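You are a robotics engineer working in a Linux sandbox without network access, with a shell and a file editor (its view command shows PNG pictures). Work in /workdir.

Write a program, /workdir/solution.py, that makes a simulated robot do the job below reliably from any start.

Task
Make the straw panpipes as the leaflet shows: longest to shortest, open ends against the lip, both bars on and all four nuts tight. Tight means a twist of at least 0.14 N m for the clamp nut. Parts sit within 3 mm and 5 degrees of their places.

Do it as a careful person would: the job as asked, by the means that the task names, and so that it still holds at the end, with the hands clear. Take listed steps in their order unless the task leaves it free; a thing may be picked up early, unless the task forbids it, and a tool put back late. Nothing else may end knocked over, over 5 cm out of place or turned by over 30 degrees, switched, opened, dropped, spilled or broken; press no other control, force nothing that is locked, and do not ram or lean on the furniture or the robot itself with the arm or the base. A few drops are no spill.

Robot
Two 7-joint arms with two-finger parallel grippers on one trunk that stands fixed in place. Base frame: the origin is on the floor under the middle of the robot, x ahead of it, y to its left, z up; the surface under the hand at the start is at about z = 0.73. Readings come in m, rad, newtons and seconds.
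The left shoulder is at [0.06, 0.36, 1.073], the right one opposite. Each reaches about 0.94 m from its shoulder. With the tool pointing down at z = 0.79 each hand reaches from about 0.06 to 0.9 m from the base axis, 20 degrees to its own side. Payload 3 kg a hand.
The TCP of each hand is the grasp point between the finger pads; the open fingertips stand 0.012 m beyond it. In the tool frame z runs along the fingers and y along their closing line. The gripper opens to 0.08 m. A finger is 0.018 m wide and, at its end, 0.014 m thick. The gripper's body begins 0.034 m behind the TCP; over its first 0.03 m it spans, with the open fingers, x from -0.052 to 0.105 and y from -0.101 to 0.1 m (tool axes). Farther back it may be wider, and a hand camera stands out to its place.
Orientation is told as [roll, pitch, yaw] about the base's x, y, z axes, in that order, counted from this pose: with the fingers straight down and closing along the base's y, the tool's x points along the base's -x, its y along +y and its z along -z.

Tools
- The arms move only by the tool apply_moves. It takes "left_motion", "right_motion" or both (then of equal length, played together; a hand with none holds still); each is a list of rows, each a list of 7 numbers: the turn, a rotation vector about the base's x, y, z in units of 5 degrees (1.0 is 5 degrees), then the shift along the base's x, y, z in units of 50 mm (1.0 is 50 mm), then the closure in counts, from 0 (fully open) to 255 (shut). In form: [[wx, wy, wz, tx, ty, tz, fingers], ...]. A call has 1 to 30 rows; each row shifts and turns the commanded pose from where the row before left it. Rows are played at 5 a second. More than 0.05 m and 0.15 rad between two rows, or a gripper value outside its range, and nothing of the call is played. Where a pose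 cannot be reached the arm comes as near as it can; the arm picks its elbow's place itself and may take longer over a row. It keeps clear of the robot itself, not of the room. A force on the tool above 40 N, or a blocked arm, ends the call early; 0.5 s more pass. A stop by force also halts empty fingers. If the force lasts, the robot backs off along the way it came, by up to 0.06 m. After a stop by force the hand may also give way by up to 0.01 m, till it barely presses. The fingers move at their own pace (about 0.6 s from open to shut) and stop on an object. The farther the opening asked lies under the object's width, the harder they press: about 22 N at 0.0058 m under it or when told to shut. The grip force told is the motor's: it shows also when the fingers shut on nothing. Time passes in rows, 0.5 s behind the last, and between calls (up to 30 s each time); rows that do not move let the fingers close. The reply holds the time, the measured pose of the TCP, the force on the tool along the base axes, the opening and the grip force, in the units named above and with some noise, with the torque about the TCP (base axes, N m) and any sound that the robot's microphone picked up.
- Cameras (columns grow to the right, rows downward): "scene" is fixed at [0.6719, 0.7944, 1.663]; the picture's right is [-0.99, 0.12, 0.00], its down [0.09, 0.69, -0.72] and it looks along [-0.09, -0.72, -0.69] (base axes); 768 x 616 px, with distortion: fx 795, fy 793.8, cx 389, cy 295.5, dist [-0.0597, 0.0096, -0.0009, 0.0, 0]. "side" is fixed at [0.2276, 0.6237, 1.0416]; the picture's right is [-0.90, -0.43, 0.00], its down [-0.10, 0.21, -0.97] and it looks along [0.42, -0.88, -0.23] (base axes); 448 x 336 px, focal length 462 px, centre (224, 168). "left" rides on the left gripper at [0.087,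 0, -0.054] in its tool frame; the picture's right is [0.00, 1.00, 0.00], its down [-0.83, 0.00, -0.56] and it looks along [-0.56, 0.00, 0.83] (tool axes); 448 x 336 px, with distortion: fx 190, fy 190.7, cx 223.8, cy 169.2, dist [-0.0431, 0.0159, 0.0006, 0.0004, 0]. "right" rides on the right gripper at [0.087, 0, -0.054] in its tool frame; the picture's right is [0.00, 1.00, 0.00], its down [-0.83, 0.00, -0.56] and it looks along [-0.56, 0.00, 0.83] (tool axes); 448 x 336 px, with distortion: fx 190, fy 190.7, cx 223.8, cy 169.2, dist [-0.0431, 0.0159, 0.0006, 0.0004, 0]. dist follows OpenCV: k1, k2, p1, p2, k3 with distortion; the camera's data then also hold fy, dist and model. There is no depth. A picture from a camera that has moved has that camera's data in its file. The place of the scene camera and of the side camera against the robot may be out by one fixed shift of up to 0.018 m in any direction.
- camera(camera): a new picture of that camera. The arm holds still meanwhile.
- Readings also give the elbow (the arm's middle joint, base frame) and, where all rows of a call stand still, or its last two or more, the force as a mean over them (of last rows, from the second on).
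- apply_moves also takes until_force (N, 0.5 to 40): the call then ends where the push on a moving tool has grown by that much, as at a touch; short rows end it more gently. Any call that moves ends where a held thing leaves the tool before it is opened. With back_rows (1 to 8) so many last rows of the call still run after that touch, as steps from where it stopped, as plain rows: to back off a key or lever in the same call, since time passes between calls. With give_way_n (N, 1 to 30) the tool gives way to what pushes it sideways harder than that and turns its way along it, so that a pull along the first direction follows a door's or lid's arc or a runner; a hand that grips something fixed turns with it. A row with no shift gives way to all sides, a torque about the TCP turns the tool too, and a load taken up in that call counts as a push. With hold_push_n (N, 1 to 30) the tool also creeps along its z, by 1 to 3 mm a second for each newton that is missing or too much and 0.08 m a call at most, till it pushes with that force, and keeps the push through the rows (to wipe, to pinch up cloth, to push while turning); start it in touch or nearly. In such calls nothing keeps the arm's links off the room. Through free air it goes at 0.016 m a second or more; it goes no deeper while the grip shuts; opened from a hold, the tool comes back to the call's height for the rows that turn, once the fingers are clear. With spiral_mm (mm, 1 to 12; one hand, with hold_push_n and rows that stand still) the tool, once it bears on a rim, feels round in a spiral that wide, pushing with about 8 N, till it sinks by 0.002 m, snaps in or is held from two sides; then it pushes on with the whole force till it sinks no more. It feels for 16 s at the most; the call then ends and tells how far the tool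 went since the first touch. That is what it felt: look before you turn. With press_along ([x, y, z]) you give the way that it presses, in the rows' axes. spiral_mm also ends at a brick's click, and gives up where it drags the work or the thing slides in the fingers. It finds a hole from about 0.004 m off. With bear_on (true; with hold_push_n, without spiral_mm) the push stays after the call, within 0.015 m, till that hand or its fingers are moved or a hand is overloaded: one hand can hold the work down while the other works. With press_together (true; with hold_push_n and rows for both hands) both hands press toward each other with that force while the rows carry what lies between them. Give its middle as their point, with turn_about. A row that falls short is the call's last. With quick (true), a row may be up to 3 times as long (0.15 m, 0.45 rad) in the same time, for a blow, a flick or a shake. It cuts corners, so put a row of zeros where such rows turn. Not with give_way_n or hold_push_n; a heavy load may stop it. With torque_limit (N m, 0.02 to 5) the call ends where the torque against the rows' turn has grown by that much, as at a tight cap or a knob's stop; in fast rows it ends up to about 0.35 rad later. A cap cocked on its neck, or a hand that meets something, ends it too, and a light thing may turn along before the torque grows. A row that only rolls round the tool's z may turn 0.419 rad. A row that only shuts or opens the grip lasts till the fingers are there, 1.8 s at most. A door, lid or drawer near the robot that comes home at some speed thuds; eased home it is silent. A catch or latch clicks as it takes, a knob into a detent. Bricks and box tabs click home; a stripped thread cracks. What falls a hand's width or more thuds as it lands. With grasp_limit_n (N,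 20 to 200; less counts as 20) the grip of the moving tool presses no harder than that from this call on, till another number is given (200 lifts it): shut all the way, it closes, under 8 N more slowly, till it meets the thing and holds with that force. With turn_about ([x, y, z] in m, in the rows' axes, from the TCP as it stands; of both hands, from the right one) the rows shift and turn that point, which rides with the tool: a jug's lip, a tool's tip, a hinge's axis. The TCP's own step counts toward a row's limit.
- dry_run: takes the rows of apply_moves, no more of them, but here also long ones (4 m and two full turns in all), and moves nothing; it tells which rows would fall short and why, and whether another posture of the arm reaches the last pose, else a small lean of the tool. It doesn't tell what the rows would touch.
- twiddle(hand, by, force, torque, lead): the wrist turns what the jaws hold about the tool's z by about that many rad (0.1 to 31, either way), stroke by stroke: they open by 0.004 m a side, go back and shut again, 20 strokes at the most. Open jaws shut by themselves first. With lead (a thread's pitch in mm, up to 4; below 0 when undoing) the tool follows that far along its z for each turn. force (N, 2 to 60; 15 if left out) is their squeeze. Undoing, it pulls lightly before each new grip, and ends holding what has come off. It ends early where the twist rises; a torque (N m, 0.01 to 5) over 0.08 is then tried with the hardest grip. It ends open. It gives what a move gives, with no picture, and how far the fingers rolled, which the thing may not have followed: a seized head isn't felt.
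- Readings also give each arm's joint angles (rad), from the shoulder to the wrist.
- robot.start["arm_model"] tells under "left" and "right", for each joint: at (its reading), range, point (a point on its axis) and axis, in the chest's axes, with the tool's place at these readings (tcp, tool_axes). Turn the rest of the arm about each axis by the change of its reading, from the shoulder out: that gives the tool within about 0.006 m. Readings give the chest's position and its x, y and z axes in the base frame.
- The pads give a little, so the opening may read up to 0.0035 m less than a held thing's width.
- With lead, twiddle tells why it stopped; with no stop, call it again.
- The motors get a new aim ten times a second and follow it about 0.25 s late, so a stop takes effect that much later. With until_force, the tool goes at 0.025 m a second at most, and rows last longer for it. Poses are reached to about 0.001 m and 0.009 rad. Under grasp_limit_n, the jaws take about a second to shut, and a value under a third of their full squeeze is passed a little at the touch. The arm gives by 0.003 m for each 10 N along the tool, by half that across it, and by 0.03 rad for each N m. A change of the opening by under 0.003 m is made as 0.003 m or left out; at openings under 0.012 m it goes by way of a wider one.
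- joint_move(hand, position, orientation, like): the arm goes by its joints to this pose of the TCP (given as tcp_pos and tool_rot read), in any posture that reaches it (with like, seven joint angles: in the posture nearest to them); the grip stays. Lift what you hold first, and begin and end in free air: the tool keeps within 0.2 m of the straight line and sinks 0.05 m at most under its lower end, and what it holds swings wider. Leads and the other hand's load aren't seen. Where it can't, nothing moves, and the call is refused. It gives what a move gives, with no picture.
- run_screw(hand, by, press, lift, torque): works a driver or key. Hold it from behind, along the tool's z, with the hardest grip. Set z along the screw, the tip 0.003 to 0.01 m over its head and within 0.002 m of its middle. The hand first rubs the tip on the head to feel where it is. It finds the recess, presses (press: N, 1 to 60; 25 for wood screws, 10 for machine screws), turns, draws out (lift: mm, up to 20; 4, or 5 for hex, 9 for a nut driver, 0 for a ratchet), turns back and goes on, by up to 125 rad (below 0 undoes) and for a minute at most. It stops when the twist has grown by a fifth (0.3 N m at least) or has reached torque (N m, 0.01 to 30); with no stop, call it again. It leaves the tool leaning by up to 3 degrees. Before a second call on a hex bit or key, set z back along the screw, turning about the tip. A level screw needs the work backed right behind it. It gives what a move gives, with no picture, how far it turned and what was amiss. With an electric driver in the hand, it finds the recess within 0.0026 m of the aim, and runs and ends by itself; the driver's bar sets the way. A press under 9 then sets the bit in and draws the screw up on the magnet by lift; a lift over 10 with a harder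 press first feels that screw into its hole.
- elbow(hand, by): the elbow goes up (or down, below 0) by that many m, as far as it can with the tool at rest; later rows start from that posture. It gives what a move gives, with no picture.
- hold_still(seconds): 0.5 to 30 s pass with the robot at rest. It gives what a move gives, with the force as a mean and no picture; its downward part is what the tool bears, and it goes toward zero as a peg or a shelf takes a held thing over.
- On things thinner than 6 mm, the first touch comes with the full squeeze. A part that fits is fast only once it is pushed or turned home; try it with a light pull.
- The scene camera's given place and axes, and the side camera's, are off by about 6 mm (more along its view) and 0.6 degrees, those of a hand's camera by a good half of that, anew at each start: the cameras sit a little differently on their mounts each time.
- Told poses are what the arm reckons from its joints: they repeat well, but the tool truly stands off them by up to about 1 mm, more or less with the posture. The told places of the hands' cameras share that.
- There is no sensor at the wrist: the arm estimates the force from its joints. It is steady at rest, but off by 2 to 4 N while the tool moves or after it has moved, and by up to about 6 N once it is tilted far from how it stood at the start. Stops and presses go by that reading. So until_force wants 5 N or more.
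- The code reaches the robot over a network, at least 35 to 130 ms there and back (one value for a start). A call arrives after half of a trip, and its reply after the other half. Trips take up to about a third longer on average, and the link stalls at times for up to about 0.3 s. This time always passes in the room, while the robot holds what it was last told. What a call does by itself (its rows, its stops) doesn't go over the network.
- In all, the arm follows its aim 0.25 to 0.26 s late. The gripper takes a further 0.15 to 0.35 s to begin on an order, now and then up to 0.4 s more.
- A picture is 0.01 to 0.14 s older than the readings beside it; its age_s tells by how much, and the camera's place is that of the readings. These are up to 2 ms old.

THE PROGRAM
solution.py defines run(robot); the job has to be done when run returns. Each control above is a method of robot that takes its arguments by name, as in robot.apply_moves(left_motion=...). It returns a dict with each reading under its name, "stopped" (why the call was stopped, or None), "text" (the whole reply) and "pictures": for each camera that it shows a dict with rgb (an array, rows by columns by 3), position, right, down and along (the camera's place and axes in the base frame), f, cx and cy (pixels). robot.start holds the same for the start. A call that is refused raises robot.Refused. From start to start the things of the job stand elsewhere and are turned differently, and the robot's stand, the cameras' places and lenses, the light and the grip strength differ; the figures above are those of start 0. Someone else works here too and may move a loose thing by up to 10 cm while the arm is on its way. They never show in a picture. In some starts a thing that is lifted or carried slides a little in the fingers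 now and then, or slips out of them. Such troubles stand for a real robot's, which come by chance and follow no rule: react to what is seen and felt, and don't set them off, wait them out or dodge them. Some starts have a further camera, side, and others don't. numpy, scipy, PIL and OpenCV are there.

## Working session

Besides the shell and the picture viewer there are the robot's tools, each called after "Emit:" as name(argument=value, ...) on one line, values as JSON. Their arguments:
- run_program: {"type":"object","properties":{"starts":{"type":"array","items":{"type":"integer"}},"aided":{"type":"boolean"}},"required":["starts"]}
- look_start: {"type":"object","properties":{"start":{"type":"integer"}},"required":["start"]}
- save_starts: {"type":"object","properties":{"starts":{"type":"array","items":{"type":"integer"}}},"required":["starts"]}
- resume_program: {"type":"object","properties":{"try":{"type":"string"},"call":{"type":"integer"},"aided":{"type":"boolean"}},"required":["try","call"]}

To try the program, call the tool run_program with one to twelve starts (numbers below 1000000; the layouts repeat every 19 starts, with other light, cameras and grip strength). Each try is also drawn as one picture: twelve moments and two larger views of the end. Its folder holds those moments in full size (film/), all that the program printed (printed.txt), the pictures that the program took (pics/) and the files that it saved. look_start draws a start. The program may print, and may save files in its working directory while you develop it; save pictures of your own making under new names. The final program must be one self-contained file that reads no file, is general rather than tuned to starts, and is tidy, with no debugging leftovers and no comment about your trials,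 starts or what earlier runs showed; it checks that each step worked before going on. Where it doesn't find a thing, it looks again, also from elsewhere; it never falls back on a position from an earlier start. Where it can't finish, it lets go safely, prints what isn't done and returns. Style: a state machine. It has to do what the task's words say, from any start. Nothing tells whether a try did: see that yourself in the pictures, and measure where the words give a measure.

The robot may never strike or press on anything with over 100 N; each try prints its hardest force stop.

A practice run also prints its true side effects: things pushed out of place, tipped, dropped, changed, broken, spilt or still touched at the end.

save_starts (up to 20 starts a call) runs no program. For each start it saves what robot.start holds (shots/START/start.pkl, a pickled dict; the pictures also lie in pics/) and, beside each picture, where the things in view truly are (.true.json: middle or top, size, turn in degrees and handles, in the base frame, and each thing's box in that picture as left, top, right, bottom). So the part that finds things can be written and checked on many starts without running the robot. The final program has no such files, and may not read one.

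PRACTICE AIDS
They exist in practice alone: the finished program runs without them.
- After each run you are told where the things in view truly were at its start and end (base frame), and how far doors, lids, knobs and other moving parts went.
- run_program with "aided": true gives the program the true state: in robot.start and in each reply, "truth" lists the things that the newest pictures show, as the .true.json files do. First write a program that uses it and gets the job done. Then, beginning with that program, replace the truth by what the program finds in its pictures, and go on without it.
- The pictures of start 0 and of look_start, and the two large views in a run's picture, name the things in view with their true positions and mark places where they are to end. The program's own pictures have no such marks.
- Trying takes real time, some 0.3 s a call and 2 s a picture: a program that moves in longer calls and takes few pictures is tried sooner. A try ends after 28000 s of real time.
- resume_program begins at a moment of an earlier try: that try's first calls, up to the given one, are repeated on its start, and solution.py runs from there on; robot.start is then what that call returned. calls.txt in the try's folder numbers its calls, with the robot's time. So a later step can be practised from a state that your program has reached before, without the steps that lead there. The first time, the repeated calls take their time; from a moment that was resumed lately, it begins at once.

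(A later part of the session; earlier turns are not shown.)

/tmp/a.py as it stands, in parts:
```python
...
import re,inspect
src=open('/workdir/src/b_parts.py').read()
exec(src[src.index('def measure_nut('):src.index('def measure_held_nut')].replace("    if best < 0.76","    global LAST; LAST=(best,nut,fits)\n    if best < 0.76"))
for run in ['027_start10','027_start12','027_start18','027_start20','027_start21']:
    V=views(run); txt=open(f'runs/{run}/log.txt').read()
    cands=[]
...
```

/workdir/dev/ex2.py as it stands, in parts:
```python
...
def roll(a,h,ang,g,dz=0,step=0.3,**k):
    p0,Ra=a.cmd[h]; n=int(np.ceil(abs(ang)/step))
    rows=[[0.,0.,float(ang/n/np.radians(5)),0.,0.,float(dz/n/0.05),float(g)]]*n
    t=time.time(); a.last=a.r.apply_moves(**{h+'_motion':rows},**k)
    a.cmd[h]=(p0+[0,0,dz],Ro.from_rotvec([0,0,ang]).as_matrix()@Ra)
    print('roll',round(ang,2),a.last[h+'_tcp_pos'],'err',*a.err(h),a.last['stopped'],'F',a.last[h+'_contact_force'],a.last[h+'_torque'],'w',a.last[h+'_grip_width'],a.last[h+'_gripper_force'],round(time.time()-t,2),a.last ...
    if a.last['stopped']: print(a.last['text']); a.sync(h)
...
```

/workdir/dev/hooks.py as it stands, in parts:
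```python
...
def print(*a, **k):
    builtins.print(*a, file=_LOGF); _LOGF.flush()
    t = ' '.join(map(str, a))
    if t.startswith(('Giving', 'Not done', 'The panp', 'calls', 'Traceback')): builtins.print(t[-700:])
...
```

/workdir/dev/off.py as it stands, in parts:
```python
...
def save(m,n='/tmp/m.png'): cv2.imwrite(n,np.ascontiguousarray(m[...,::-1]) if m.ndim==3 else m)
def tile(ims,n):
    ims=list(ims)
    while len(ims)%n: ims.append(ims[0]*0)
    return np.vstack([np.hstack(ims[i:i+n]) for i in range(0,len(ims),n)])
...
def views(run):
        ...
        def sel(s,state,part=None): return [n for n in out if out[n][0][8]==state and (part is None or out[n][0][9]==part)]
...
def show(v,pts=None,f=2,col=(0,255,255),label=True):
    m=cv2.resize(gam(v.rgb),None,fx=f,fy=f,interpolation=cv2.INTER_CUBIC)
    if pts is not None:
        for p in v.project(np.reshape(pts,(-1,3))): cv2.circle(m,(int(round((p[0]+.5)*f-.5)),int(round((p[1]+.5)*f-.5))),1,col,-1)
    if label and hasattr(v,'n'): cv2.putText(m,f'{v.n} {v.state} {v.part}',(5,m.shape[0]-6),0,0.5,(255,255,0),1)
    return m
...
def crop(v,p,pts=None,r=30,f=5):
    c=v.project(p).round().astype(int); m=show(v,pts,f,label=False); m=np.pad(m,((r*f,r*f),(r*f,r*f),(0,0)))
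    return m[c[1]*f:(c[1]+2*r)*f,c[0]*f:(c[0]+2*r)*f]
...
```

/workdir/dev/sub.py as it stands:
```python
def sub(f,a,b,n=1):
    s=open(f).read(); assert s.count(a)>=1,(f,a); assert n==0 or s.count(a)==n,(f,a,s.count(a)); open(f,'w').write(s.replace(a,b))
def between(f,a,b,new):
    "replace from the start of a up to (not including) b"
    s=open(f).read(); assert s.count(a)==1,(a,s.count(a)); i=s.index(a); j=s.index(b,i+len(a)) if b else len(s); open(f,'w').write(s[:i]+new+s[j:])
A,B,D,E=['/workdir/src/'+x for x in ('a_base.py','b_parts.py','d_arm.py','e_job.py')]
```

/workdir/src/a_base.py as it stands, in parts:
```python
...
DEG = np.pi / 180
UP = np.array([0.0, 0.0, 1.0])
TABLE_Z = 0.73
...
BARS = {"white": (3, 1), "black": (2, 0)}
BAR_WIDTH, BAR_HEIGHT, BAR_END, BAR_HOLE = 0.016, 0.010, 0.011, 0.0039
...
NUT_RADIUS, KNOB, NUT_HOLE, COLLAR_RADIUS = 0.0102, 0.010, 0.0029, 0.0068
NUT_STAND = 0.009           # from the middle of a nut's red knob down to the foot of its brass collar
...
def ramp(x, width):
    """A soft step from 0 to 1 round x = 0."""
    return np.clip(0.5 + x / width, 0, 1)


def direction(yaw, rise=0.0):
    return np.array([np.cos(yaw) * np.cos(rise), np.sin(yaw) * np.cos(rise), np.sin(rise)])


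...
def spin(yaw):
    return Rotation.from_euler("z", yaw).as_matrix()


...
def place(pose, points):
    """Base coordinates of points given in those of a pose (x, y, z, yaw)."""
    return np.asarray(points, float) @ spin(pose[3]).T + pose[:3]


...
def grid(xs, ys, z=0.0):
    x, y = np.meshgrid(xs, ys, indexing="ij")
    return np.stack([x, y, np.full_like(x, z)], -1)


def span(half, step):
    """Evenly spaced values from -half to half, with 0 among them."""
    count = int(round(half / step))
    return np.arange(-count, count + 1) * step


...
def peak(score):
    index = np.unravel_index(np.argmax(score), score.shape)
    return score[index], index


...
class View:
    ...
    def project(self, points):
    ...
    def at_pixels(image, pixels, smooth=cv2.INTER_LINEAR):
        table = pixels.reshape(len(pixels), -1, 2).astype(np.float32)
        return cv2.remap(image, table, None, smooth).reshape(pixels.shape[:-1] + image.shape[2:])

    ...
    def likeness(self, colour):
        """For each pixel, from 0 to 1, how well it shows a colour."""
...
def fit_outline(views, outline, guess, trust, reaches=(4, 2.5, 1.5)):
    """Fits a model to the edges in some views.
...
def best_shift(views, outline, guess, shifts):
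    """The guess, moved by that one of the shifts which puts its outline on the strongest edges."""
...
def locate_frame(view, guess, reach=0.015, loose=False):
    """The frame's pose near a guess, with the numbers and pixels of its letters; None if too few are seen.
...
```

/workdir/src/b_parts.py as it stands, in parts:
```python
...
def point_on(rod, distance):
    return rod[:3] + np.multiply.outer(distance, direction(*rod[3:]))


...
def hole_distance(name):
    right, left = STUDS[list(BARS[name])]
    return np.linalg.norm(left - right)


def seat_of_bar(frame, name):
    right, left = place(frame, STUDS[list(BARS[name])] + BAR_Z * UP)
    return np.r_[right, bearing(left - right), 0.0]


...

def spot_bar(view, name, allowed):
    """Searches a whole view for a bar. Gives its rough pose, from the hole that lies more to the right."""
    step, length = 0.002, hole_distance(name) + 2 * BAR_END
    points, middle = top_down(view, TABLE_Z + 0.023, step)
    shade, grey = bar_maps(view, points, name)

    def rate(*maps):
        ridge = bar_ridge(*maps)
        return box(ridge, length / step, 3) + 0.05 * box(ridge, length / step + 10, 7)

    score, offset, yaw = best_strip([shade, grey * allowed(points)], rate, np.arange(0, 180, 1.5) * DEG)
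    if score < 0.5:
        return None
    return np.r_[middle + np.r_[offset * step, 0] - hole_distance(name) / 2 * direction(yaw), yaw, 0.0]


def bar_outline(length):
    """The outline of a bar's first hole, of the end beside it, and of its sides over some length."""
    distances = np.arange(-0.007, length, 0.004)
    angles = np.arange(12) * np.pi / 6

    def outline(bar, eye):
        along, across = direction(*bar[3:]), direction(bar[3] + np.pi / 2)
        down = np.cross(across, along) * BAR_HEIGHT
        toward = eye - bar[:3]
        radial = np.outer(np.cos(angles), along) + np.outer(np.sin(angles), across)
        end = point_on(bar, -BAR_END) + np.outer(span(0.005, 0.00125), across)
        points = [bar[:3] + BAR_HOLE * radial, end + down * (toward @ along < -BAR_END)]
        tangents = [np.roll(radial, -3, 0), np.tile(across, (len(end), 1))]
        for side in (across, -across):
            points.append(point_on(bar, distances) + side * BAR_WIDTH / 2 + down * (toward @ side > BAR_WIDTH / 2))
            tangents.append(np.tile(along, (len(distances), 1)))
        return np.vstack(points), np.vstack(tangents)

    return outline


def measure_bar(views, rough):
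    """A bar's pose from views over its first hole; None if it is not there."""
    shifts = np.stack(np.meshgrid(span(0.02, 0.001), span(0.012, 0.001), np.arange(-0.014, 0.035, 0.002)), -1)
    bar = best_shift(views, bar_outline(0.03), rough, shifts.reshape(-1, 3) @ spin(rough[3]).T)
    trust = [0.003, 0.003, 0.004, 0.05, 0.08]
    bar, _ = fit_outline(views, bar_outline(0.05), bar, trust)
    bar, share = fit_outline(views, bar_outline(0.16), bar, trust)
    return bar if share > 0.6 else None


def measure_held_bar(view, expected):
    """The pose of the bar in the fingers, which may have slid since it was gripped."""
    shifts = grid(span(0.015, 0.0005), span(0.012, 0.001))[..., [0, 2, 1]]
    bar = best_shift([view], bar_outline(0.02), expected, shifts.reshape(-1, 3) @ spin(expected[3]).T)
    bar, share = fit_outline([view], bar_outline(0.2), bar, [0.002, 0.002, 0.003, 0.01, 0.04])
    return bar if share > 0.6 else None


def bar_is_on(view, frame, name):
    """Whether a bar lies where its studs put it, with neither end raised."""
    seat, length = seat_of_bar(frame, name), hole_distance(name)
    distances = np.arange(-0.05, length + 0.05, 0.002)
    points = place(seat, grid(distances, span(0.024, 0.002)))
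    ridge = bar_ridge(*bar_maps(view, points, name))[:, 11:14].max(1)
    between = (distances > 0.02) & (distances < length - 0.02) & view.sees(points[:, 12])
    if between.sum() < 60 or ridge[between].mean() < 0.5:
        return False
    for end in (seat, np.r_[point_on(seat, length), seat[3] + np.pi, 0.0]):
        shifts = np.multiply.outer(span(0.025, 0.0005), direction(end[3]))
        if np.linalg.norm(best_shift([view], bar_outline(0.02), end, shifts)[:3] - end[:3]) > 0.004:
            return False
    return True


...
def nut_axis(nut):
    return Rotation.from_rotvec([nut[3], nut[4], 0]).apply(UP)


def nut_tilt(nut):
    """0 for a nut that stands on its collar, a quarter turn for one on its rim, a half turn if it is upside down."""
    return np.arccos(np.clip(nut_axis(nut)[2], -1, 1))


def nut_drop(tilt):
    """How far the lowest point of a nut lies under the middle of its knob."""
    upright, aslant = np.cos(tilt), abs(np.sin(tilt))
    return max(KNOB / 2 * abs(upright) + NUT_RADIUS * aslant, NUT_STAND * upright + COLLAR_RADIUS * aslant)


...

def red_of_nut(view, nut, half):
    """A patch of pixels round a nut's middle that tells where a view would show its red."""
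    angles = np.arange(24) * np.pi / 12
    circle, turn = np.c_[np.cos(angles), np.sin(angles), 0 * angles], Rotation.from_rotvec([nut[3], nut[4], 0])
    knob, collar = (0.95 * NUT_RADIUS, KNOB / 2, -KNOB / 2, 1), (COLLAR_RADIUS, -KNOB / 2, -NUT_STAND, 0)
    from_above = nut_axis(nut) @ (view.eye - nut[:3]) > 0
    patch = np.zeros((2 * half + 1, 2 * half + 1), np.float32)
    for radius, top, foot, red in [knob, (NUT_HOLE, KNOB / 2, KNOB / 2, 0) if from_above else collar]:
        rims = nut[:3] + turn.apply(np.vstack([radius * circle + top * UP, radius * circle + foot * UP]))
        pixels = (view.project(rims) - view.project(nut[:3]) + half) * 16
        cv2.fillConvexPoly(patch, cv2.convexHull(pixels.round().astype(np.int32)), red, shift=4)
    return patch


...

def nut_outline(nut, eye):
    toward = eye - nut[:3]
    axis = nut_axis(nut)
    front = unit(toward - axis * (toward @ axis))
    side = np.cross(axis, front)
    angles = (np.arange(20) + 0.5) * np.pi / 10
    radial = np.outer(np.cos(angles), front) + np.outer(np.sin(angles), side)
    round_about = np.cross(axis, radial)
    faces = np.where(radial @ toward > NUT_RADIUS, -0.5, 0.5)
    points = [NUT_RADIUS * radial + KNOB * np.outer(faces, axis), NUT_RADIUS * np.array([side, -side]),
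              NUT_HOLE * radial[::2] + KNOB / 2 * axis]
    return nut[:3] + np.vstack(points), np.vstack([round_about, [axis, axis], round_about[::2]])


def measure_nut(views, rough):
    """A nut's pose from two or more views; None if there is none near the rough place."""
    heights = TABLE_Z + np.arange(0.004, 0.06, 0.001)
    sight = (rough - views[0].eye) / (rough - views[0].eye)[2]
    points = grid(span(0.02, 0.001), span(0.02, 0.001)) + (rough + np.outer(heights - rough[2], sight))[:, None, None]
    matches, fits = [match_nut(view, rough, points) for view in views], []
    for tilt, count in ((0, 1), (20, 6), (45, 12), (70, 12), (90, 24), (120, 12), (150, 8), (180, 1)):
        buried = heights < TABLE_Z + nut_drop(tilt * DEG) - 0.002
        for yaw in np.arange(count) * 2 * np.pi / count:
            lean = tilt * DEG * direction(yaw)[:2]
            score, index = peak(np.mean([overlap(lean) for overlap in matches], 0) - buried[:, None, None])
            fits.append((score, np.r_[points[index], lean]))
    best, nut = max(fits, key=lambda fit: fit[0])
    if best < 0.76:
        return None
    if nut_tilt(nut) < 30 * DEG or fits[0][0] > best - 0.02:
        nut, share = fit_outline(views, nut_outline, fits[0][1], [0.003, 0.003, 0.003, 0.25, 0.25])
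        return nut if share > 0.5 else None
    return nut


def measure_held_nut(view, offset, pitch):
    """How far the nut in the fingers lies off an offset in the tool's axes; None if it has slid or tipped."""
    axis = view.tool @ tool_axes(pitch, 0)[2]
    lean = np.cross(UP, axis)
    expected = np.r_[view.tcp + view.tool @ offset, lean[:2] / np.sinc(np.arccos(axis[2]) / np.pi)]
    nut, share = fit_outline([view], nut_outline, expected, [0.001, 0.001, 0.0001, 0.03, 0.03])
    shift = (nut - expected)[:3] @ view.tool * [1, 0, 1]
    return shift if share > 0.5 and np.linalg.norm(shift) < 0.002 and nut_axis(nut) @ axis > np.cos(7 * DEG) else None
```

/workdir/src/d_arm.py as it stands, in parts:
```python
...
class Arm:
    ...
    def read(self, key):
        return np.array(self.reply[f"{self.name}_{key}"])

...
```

```bash
cd /workdir; cat > /tmp/e.py <<'E'
exec(open('/workdir/dev/sub.py').read())
between(B,"def red_of_nut(view, nut, half):","def nut_outline(",'''def red_of_nut(view, nut):
    """A stencil round a nut's middle: 1 where a view would show its red, -1 beside that and on its hole or collar."""
    angles = np.arange(24) * np.pi / 12
    circle, turn = np.c_[np.cos(angles), np.sin(angles), 0 * angles], Rotation.from_rotvec([nut[3], nut[4], 0])
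    from_above = nut_axis(nut) @ (view.eye - nut[:3]) > 0
    layers = [(NUT_RADIUS + 0.003, NUT_STAND, -NUT_STAND, -1), (0.95 * NUT_RADIUS, KNOB / 2, -KNOB / 2, 1),
              (NUT_HOLE, KNOB / 2, KNOB / 2, -1) if from_above else (COLLAR_RADIUS, -KNOB / 2, -NUT_STAND, -1)]
    half = int(0.018 * view.focal[0] / ((nut[:3] - view.eye) @ view.axes[:, 2]))
    stencil = np.zeros((2 * half + 1, 2 * half + 1), np.float32)
    for radius, top, foot, weight in layers:
        rims = nut[:3] + turn.apply(np.vstack([radius * circle + top * UP, radius * circle + foot * UP]))
        pixels = (view.project(rims) - view.project(nut[:3]) + half) * 16
        cv2.fillConvexPoly(stencil, cv2.convexHull(pixels.round().astype(np.int32)), weight, shift=4)
    return stencil / (stencil > 0).sum()


def red_without_holes(view):
    light = view.hsv[..., 2]
    around = cv2.morphologyEx(light, cv2.MORPH_CLOSE, np.ones((15, 15)))
    return view.likeness("red") * ramp(light / (around + 0.01) - 0.7, 0.2)


''')
between(B,"def measure_nut(views, rough):","def measure_held_nut(",'''def measure_nut(views, rough):
    """A nut's pose from two or more views; None if there is none near the rough place."""
    heights = TABLE_Z + np.arange(0.004, 0.065, 0.001)
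    sight = (rough - views[0].eye) / (rough - views[0].eye)[2]
    points = grid(span(0.02, 0.001), span(0.02, 0.001)) + (rough + np.outer(heights - rough[2], sight))[:, None, None]
    sights, fits = [(view, red_without_holes(view), view.project(points)) for view in views], []
    for tilt, count in ((0, 1), (20, 6), (45, 12), (70, 12), (90, 24), (120, 12), (150, 8), (180, 1)):
        buried = heights < TABLE_Z + nut_drop(tilt * DEG) - 0.002
        for yaw in np.arange(count) * 2 * np.pi / count:
            lean = tilt * DEG * direction(yaw)[:2]
            match = np.mean([view.at_pixels(cv2.filter2D(red, -1, red_of_nut(view, np.r_[rough, lean])), pixels)
                             for view, red, pixels in sights], 0)
            score, index = peak(match - buried[:, None, None])
            fits.append((score, np.r_[points[index], lean]))
    best, nut = max(fits, key=lambda fit: fit[0])
    if best < 0.62:
        return None
    if nut_tilt(nut) < 30 * DEG or fits[0][0] > best - 0.03:
        nut, share = fit_outline(views, nut_outline, fits[0][1], [0.003, 0.003, 0.003, 0.25, 0.25])
        return nut if share > 0.5 else None
    return nut


''')
E
python3 /tmp/e.py; sed -i 's/best < 0.76/best < 0.62/g; s/if k in (561.*: continue/if k in (561,729,901,924,932,962,970,880,989,982,1008,734,535,728,776,922,853,643,804,640) or k>1030: continue/' /tmp/a.py; python3 /tmp/a.py
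cat > /tmp/b.py <<'E'
exec(open('/workdir/dev/off.py').read())
V=views('027_start7'); print(V.sel('fetch_bar','black')[:16])
save(tile([show(V[k],f=1.5) for k in (420,422,424,427,429,432) if k in V.keys],3))
E
python3 /tmp/b.py
```

```text
10 332 ([789.0, 50.0, 744.0], 2, -20) [81, 78, 71, 67, 67, 49, 42, 32] [([0.789, 0.051, 0.743], 0)]
10 548 ([889.0, 109.0, 740.0], 90, 0) [36, 44, 59, 65, 65, 63, 56, 35] []
10 571 None [36, 38, 47, 53, 52, 46, 22, 10] []
10 576 ([835.0, -606.0, 744.0], 3, -11) [85, 81, 74, 73, 73, 49, 46, 36] []
10 909 ([891.0, 109.0, 742.0], 70, 0) [37, 45, 61, 69, 68, 66, 58, 34] []
10 947 None [37, 43, 46, 53, 56, 47, 21, 7] []
10 990 None [23, 24, 25, 27, 25, 27, 18, 10] []
10 1000 ([640.0, -268.0, 740.0], 45, 0) [48, 52, 65, 52, 59, 42, 42, 5] []
10 1021 None [39, 41, 44, 37, 38, 29, 20, 10] [([0.816, -0.072, 0.771], 0)]
12 359 ([790.0, 123.0, 744.0], 3, -2) [90, 84, 76, 73, 63, 44, 40, 14] []
12 498 ([837.0, 79.0, 740.0], 90, 15) [42, 49, 62, 74, 74, 68, 52, 25] [([0.837, 0.08, 0.74], 90)]
12 514 ([395.0, -140.0, 739.0], 90, 30) [52, 54, 58, 69, 82, 61, 28, 18] [([0.394, -0.14, 0.74], 90)]
12 527 None [35, 39, 46, 54, 52, 45, 24, 9] []
12 894 ([397.0, -139.0, 741.0], 70, 30) [47, 51, 64, 82, 80, 75, 49, 21] [([0.394, -0.14, 0.74], 90)]
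12 911 ([393.0, -141.0, 740.0], 90, 0) [49, 53, 61, 79, 82, 70, 45, 18] [([0.392, -0.14, 0.74], 90)]
12 928 ([404.0, -90.0, 737.0], 180, -90) [47, 43, 41, 34, 31, 38, 57, 73] [([0.404, -0.09, 0.737], 180)]
12 945 ([394.0, -39.0, 737.0], 180, -90) [48, 45, 41, 36, 32, 40, 60, 76] [([0.394, -0.04, 0.743], 180)]
12 979 ([395.0, -90.0, 738.0], 180, -90) [45, 42, 40, 34, 30, 37, 58, 71] [([0.394, -0.09, 0.743], 180)]
12 1003 ([394.0, -90.0, 739.0], 180, -90) [43, 44, 43, 35, 32, 40, 58, 70] [([0.394, -0.09, 0.743], 180)]
12 1011 None [50, 52, 60, 53, 56, 45, 41, 9] []
12 1019 None [18, 18, 22, 24, 24, 27, 18, 7] []
12 1029 None [51, 55, 53, 53, 59, 38, 38, 22] []
18 355 ([817.0, 107.0, 745.0], 3, -11) [85, 82, 75, 75, 75, 48, 44, 32] [([0.817, 0.107, 0.743], 0)]
18 587 ([875.0, 192.0, 741.0], 45, 0) [56, 65, 79, 65, 59, 77, 72, 46] []
18 603 ([431.0, -89.0, 738.0], 5, -73) [85, 83, 76, 71, 67, 39, 43, 17] []
20 331 ([795.0, 46.0, 745.0], 3, -39) [82, 81, 73, 72, 70, 45, 39, 25] [([0.795, 0.045, 0.743], 0)]
20 475 ([817.0, 129.0, 744.0], 3, -36) [85, 80, 74, 74, 70, 44, 39, 25] []
21 325 ([743.0, 38.0, 745.0], 3, 38) [87, 82, 74, 71, 70, 48, 48, 36] [([0.743, 0.038, 0.743], 0)]
21 487 ([807.0, 117.0, 745.0], 4, -15) [87, 83, 76, 72, 64, 44, 39, 14] []
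1.5366184711456299
[348, 350, 352, 406, 408, 410, 420, 422, 424, 427, 429, 432, 434, 436, 438, 441]
```

View /tmp/m.png

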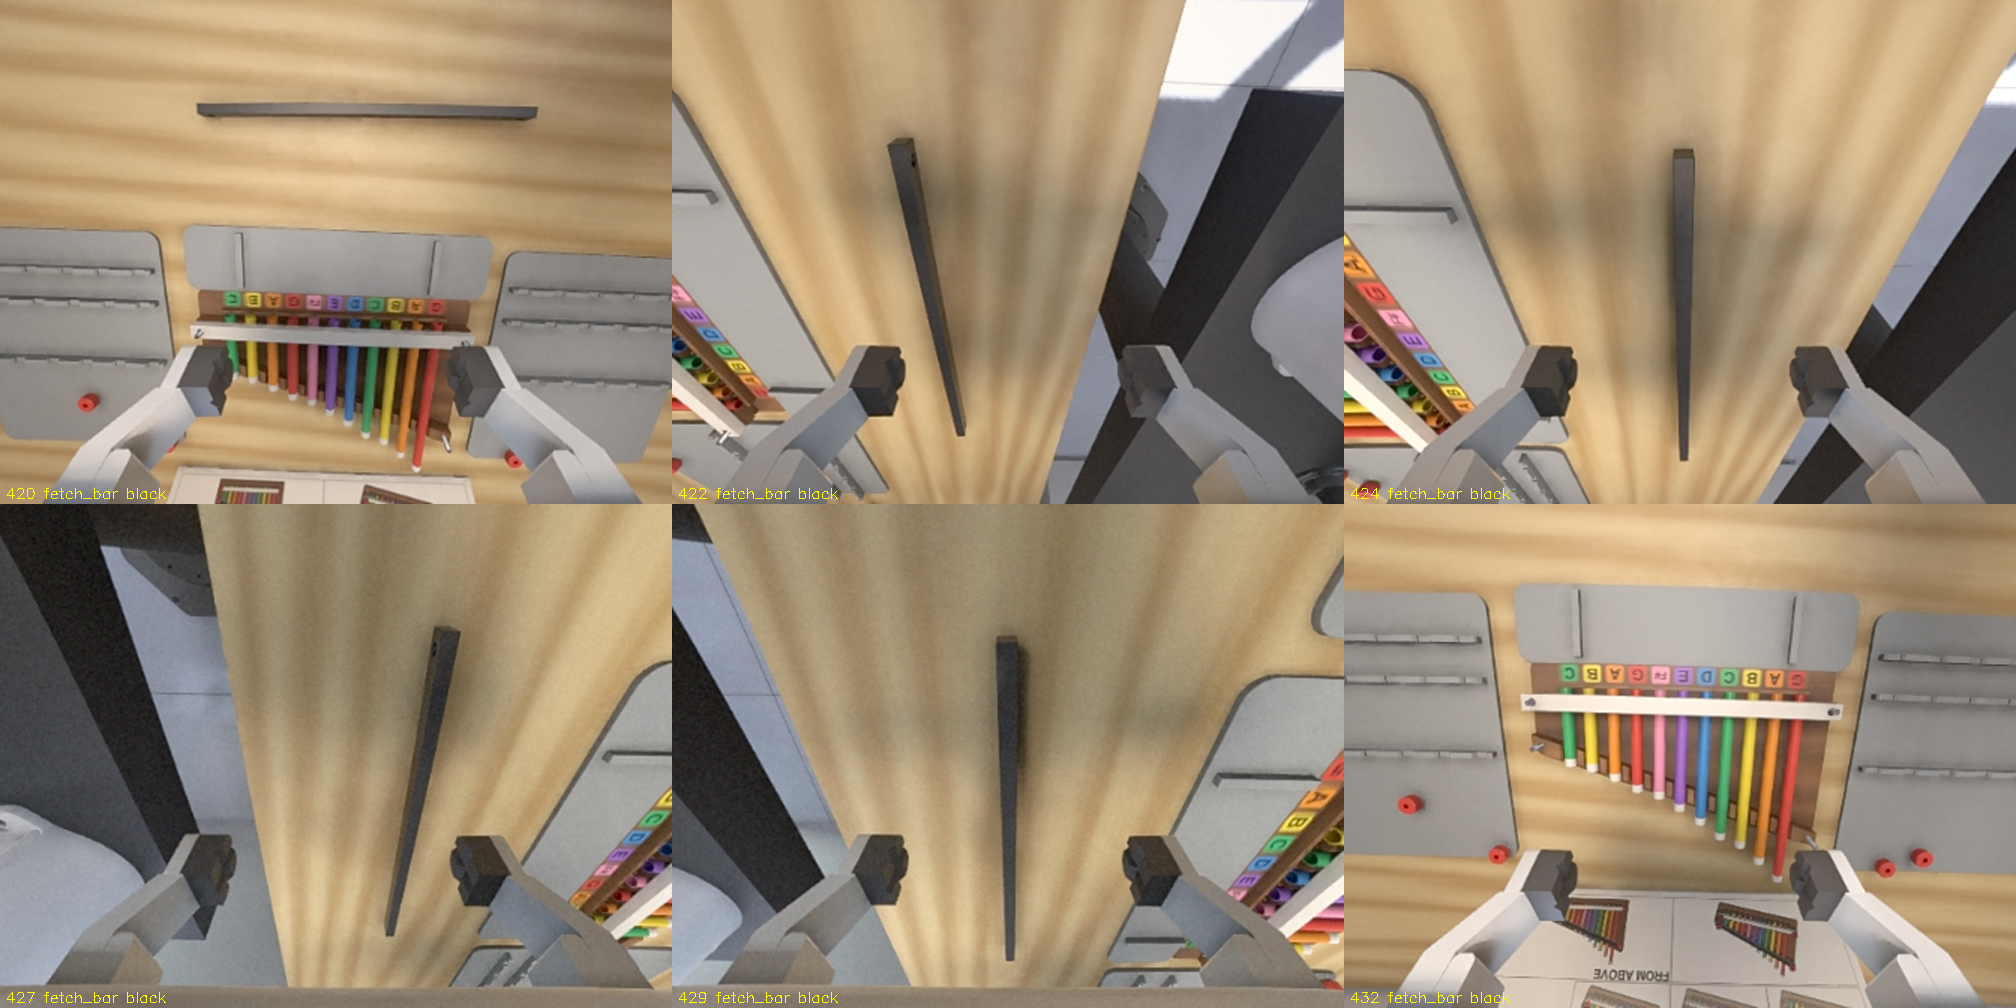

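```bash
cd /workdir; cat > /tmp/e.py <<'E'
exec(open('/workdir/dev/sub.py').read())
between(B,"def red_without_holes(view):","def nut_outline(",'''def red_without_holes(view):
    red, light = view.likeness("red"), view.hsv[..., 2]
    around = cv2.morphologyEx(red * light, cv2.MORPH_CLOSE, np.ones((15, 15)))
    return red * ramp(light / (around + 0.01) - 0.7, 0.2)


''')
between(B,"def bar_outline(length):","def measure_held_bar(",'''def bar_outline(length, flat=True):
    """The outline of a bar's first end, of its sides over some length and, if it lies flat, of its first hole."""
    width, height = (BAR_WIDTH, BAR_HEIGHT) if flat else (BAR_HEIGHT, BAR_WIDTH)
    distances = np.arange(-0.007, length, 0.004)
    angles = np.arange(16 if flat else 0) * np.pi / 8

    def outline(bar, eye):
        along, across = direction(*bar[3:]), direction(bar[3] + np.pi / 2)
        down = np.cross(across, along) * height
        toward = eye - bar[:3]
        radial = np.outer(np.cos(angles), along) + np.outer(np.sin(angles), across)
        end = point_on(bar, -BAR_END) + np.outer(span(0.3 * width, 0.075 * width), across)
        points = [bar[:3] + BAR_HOLE * radial, end, end + down * (toward @ along < -BAR_END)]
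        tangents = [np.roll(radial, -4, 0), np.tile(across, (2 * len(end), 1))]
        for side in (across, -across):
            points.append(point_on(bar, distances) + side * width / 2 + down * (toward @ side > width / 2))
            tangents.append(np.tile(along, (len(distances), 1)))
        return np.vstack(points), np.vstack(tangents)

    return outline


def measure_bar(views, rough):
    """A bar's pose from views over its first end, whether it lies flat or on its side; None if it is not there."""
    shifts = np.stack(np.meshgrid(span(0.02, 0.001), span(0.012, 0.001), np.arange(-0.014, 0.035, 0.002)), -1)
    fits, trust = [], [0.003, 0.003, 0.004, 0.05, 0.08]
    for flat in (True, False):
        bar = best_shift(views, bar_outline(0.03, flat), rough, shifts.reshape(-1, 3) @ spin(rough[3]).T)
        bar, _ = fit_outline(views, bar_outline(0.05, flat), bar, trust)
        fits.append(fit_outline(views, bar_outline(0.16, flat), bar, trust, (2.5, 1.5)))
    bar, share = max(fits, key=lambda fit: fit[1])
    return bar if share > 0.6 else None


''')
between(B,"def measure_held_bar(view, expected):","def bar_is_on(",'''def measure_held_bar(view, expected):
    """The pose of the bar in the fingers, which may have slid since it was gripped."""
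    shifts = grid(span(0.015, 0.00025), span(0.012, 0.001))[..., [0, 2, 1]]
    bar = best_shift([view], bar_outline(0.02), expected, shifts.reshape(-1, 3) @ spin(expected[3]).T)
    bar, share = fit_outline([view], bar_outline(0.2), bar, [0.002, 0.002, 0.003, 0.01, 0.04], (3, 2, 1.5))
    return bar if share > 0.6 else None


''')
E
python3 /tmp/e.py; python3 /tmp/a.py | cut -c1-90
cat > /tmp/b.py <<'E'
exec(open('/workdir/dev/off.py').read())
import re
src=open('/workdir/src/b_parts.py').read()
exec(src[src.index('def measure_bar('):src.index('def measure_held_bar')].replace("    bar, share = max","    global LAST; LAST=fits\n    bar, share = max"))
for run in ['027_start7','027_start18','027_start20','027_start21','027_start22','027_start23','027_start10','027_start12']:
    V=views(run); txt=open(f'runs/{run}/log.txt').read(); last=None; n=0
    for m in re.finditer(r'(\d+) (spot_bar|measure_bar|measure_held_bar|bar_is_on) (.*)',txt):
        k=int(m[1]); o=None if m[3]=='None' else np.array(eval(m[3]))/1000
        if k>500: break
        if m[2]=='spot_bar': rough=o if o is not None else rough; n=0
        elif m[2]=='measure_bar':
            i=V.keys.index(k); vs=[V[V.keys[i-1]],V[k]]; name=vs[1].part
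            r=rough if n==0 else np.r_[point_on(rough, hole_distance(name)), rough[3] - np.pi, 0.0]; n+=1
            b=measure_bar(vs,r)
            print(run[9:],k,name,'old',None if o is None else (o*1000).round(),'new',None if b is None else (b*1000).round(1),[round(float(f[1]),2) for f in LAST])
        elif m[2]=='bar_is_on':
            v=V[k]; r=[bar_is_on(v,locate_frame(v,v.frame)[0],nm) for nm in BARS]
            if last!=k: print('      on',k,m[3],r)
            last=k
E
python3 /tmp/b.py
```

```text
10 332 ([789.0, 50.0, 744.0], 2, -20) [89, 83, 77, 74, 73, 48, 45, 35] [([0.789, 0.051, 0.
10 548 ([891.0, 109.0, 740.0], 70, 0) [37, 46, 62, 74, 74, 70, 55, 27] []
10 571 None [40, 41, 49, 48, 50, 35, 19, 7] []
10 576 ([835.0, -606.0, 744.0], 3, -11) [86, 82, 74, 74, 73, 48, 48, 36] []
10 909 ([889.0, 108.0, 741.0], 90, 0) [41, 48, 61, 74, 75, 71, 54, 27] []
10 947 None [37, 39, 45, 44, 53, 36, 16, 4] []
10 990 None [23, 24, 26, 27, 25, 27, 18, 10] []
10 1000 ([640.0, -268.0, 740.0], 45, 0) [53, 57, 67, 55, 62, 42, 45, 3] []
10 1021 None [37, 40, 44, 40, 40, 28, 20, 5] [([0.816, -0.072, 0.771], 0)]
12 359 ([790.0, 123.0, 744.0], 3, -2) [90, 84, 76, 73, 63, 44, 40, 14] []
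12 498 ([837.0, 79.0, 740.0], 90, 15) [47, 51, 59, 74, 77, 66, 46, 23] [([0.837, 0.08, 0.7
12 514 ([394.0, -140.0, 740.0], 90, 30) [54, 56, 60, 68, 81, 61, 26, 16] [([0.394, -0.14, 
12 527 None [37, 41, 47, 49, 48, 36, 21, 6] []
12 894 ([395.0, -140.0, 741.0], 90, 30) [48, 52, 63, 81, 82, 74, 48, 20] [([0.394, -0.14, 
12 911 ([393.0, -141.0, 740.0], 90, 0) [49, 53, 61, 79, 83, 70, 45, 18] [([0.392, -0.14, 0
12 928 ([404.0, -90.0, 736.0], 180, -90) [51, 45, 44, 35, 34, 40, 61, 78] [([0.404, -0.09,
12 945 ([394.0, -39.0, 737.0], 180, -90) [52, 45, 41, 36, 32, 39, 62, 80] [([0.394, -0.04,
12 979 ([395.0, -90.0, 736.0], 180, -90) [50, 44, 39, 36, 32, 39, 62, 76] [([0.394, -0.09,
12 1003 ([394.0, -90.0, 738.0], 180, -90) [51, 48, 44, 38, 35, 43, 67, 77] [([0.394, -0.09
12 1011 None [52, 54, 61, 54, 58, 46, 43, 10] []
12 1019 None [18, 19, 22, 24, 24, 27, 18, 7] []
12 1029 None [55, 59, 56, 55, 61, 45, 41, 25] []
18 355 ([817.0, 107.0, 745.0], 3, -11) [85, 82, 75, 75, 76, 48, 44, 33] [([0.817, 0.107, 0
18 587 ([875.0, 192.0, 741.0], 45, 0) [57, 66, 79, 65, 60, 78, 72, 46] []
18 603 ([431.0, -89.0, 738.0], 5, -73) [86, 84, 76, 71, 66, 39, 43, 16] []
20 331 ([795.0, 46.0, 745.0], 3, -39) [86, 83, 76, 75, 74, 45, 41, 29] [([0.795, 0.045, 0.
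20 475 ([817.0, 129.0, 744.0], 3, -36) [88, 83, 76, 76, 72, 43, 39, 28] []
21 325 ([743.0, 38.0, 745.0], 3, 39) [89, 83, 76, 74, 71, 49, 45, 36] [([0.743, 0.038, 0.7
21 487 ([807.0, 117.0, 745.0], 4, -15) [87, 83, 76, 72, 64, 43, 39, 14] []
1.7078783512115479
      on 264 False [False, False]
7 270 white old [ 525. -466.  752. 1571.    6.] new [ 525.2 -466.8  752.2 1570.7    5.7] [0.99, 0.67]
      on 287 False [False, False]
7 293 white old None new [ 371.8 -294.1  751.  1222.1   -0.5] [0.56, 0.7]
7 312 white old [  472.   -26.   737. -1918.    88.] new [  470.3   -37.9   737.8 -1915.5    -4.2] [0.66, 0.67]
      on 326 False [False, False]
7 332 white old [ 391. -437.  739. 1569.   -0.] new [ 390.9 -440.1  739.3 1569.2   -2.1] [0.84, 0.68]
      on 346 True [True, False]
7 352 black old [ 569. -475.  753. 1567.   -7.] new [ 568.6 -475.   752.5 1566.8   -7. ] [0.94, 0.44]
      on 404 False [True, False]
7 410 black old [ 393. -440.  739. 1579.    2.] new [ 393.1 -440.3  739.1 1578.5   -0. ] [0.93, 0.43]
      on 418 False [True, False]
7 424 black old None new [ 389.5 -453.   745.2 1606.1   -3.5] [0.53, 0.98]
7 429 black old None new [  378.6  -140.4   744.7 -1531.6     2.5] [0.59, 1.0]
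7 438 black old None new [ 389.3 -457.8  746.  1607.5    3.1] [0.58, 0.85]
7 443 black old None new [  380.   -178.2   745.4 -1533.1     2.4] [0.5, 0.84]
7 450 black old [ 392. -453.  742. 1606.  -21.] new [ 389.5 -453.   745.1 1606.6   -4.3] [0.54, 0.98]
      on 458 False [True, False]
7 464 black old None new [ 392.9 -452.8  745.1 1607.6   -4.2] [0.44, 0.97]
7 469 black old None new [  381.6  -140.1   745.6 -1531.2     5.7] [0.61, 1.0]
7 478 black old None new [ 392.8 -457.4  745.3 1609.1    4.1] [0.65, 0.91]
7 483 black old None new [  381.9  -155.4   744.9 -1530.7    -1.4] [0.48, 0.84]
7 490 black old [ 395. -453.  743. 1608.  -13.] new [ 392.4 -453.   746.  1607.5   -5.1] [0.62, 0.98]
      on 498 False [True, False]
      on 300 False [False, False]
18 306 white old [ 574. -264.  752. 1563.    6.] new [ 573.6 -264.7  752.1 1562.8    5.5] [1.0, 0.67]
      on 324 True [True, False]
18 330 black old [ 617. -273.  753. 1559.   -6.] new [ 617.4 -273.2  752.8 1559.3   -5.7] [0.92, 0.4]
      on 348 True [True, True]
      on 262 False [False, False]
20 268 white old [ 524. -365.  752. 1573.    3.] new [ 524.4 -365.1  752.2 1572.5    1.9] [0.97, 0.66]
      on 286 True [False, False]
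20 292 black old [ 568. -373.  753. 1571.   -6.] new [ 568.  -373.7  753.1 1570.3   -6.6] [0.93, 0.41]
      on 310 True [False, True]
      on 271 False [False, False]
21 277 white old [ 523. -368.  753. 1575.    6.] new [ 523.1 -367.8  752.7 1574.7    4.1] [0.97, 0.67]
      on 295 True [False, False]
21 301 black old [ 567. -375.  752. 1574.   -2.] new [ 567.3 -375.6  752.  1573.1   -2.5] [0.94, 0.4]
      on 319 True [False, True]
      on 263 False [False, False]
22 269 white old [ 526. -371.  753. 1584.    6.] new [ 525.7 -370.9  752.6 1583.7    5.2] [1.0, 0.69]
      on 285 True [False, False]
22 291 black old [ 570. -378.  752. 1581.   -6.] new [ 570.  -378.7  752.2 1580.1   -7. ] [0.92, 0.44]
      on 309 True [False, True]
      on 262 False [False, False]
23 268 white old [ 526. -373.  753. 1597.    4.] new [ 525.7 -372.9  753.  1597.3    3. ] [1.0, 0.7]
      on 286 True [False, False]
23 292 black old [ 570. -380.  753. 1597.    2.] new [ 569.9 -380.3  752.8 1596.8    3.4] [0.97, 0.41]
      on 323 True [False, True]
      on 284 False [False, False]
10 290 white old [ 574. -371.  751. 1575.    8.] new [ 573.7 -371.4  751.3 1575.1    7.3] [0.86, 0.71]
      on 304 True [True, False]
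10 310 black old [ 617. -379.  753. 1571.   -8.] new [ 617.  -379.6  752.7 1571.2   -9.3] [0.84, 0.5]
      on 325 True [True, True]
      on 286 False [False, False]
12 292 white old [ 524. -318.  753. 1575.   10.] new [ 523.8 -318.6  753.  1574.9    7.1] [0.92, 0.67]
      on 310 True [False, False]
12 316 black old [ 568. -326.  753. 1572.   -1.] new [ 567.7 -326.4  752.8 1572.5   -2.1] [0.93, 0.49]
      on 349 True [False, True]
```

```bash
cd /workdir; cat > /tmp/b.py <<'E'
exec(open('/workdir/dev/off.py').read())
V=views('027_start7'); print(V.sel('fetch_bar','white'))
ims=[show(V[k],f=1.5) for k in (289,291,293,312,332)]
V=views('027_start20'); v=V[286]; fr=locate_frame(v,v.frame)[0]; seat=seat_of_bar(fr,'white')
P=[]
for end in (seat, np.r_[point_on(seat, hole_distance('white')), seat[3] + np.pi, 0.0]):
    shifts = np.multiply.outer(span(0.025, 0.0005), direction(end[3]))
    b=best_shift([v], bar_outline(0.02), end, shifts); print((b-end)*1000)
    P.append(crop(v,end[:3],bar_outline(0.02)(end,v.eye)[0],r=28,f=6))
ims.append(np.pad(np.hstack(P),((0,504-336),(0,0),(0,0))))
save(tile(ims,3))
E
python3 /tmp/b.py
```

```text
[266, 268, 270, 289, 291, 293, 296, 298, 300, 302, 304, 306, 308, 310, 312, 328, 330, 332]
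[-0.0053  0.5     0.      0.      0.    ]
[-0.0901  8.4995  0.      0.      0.    ]
```

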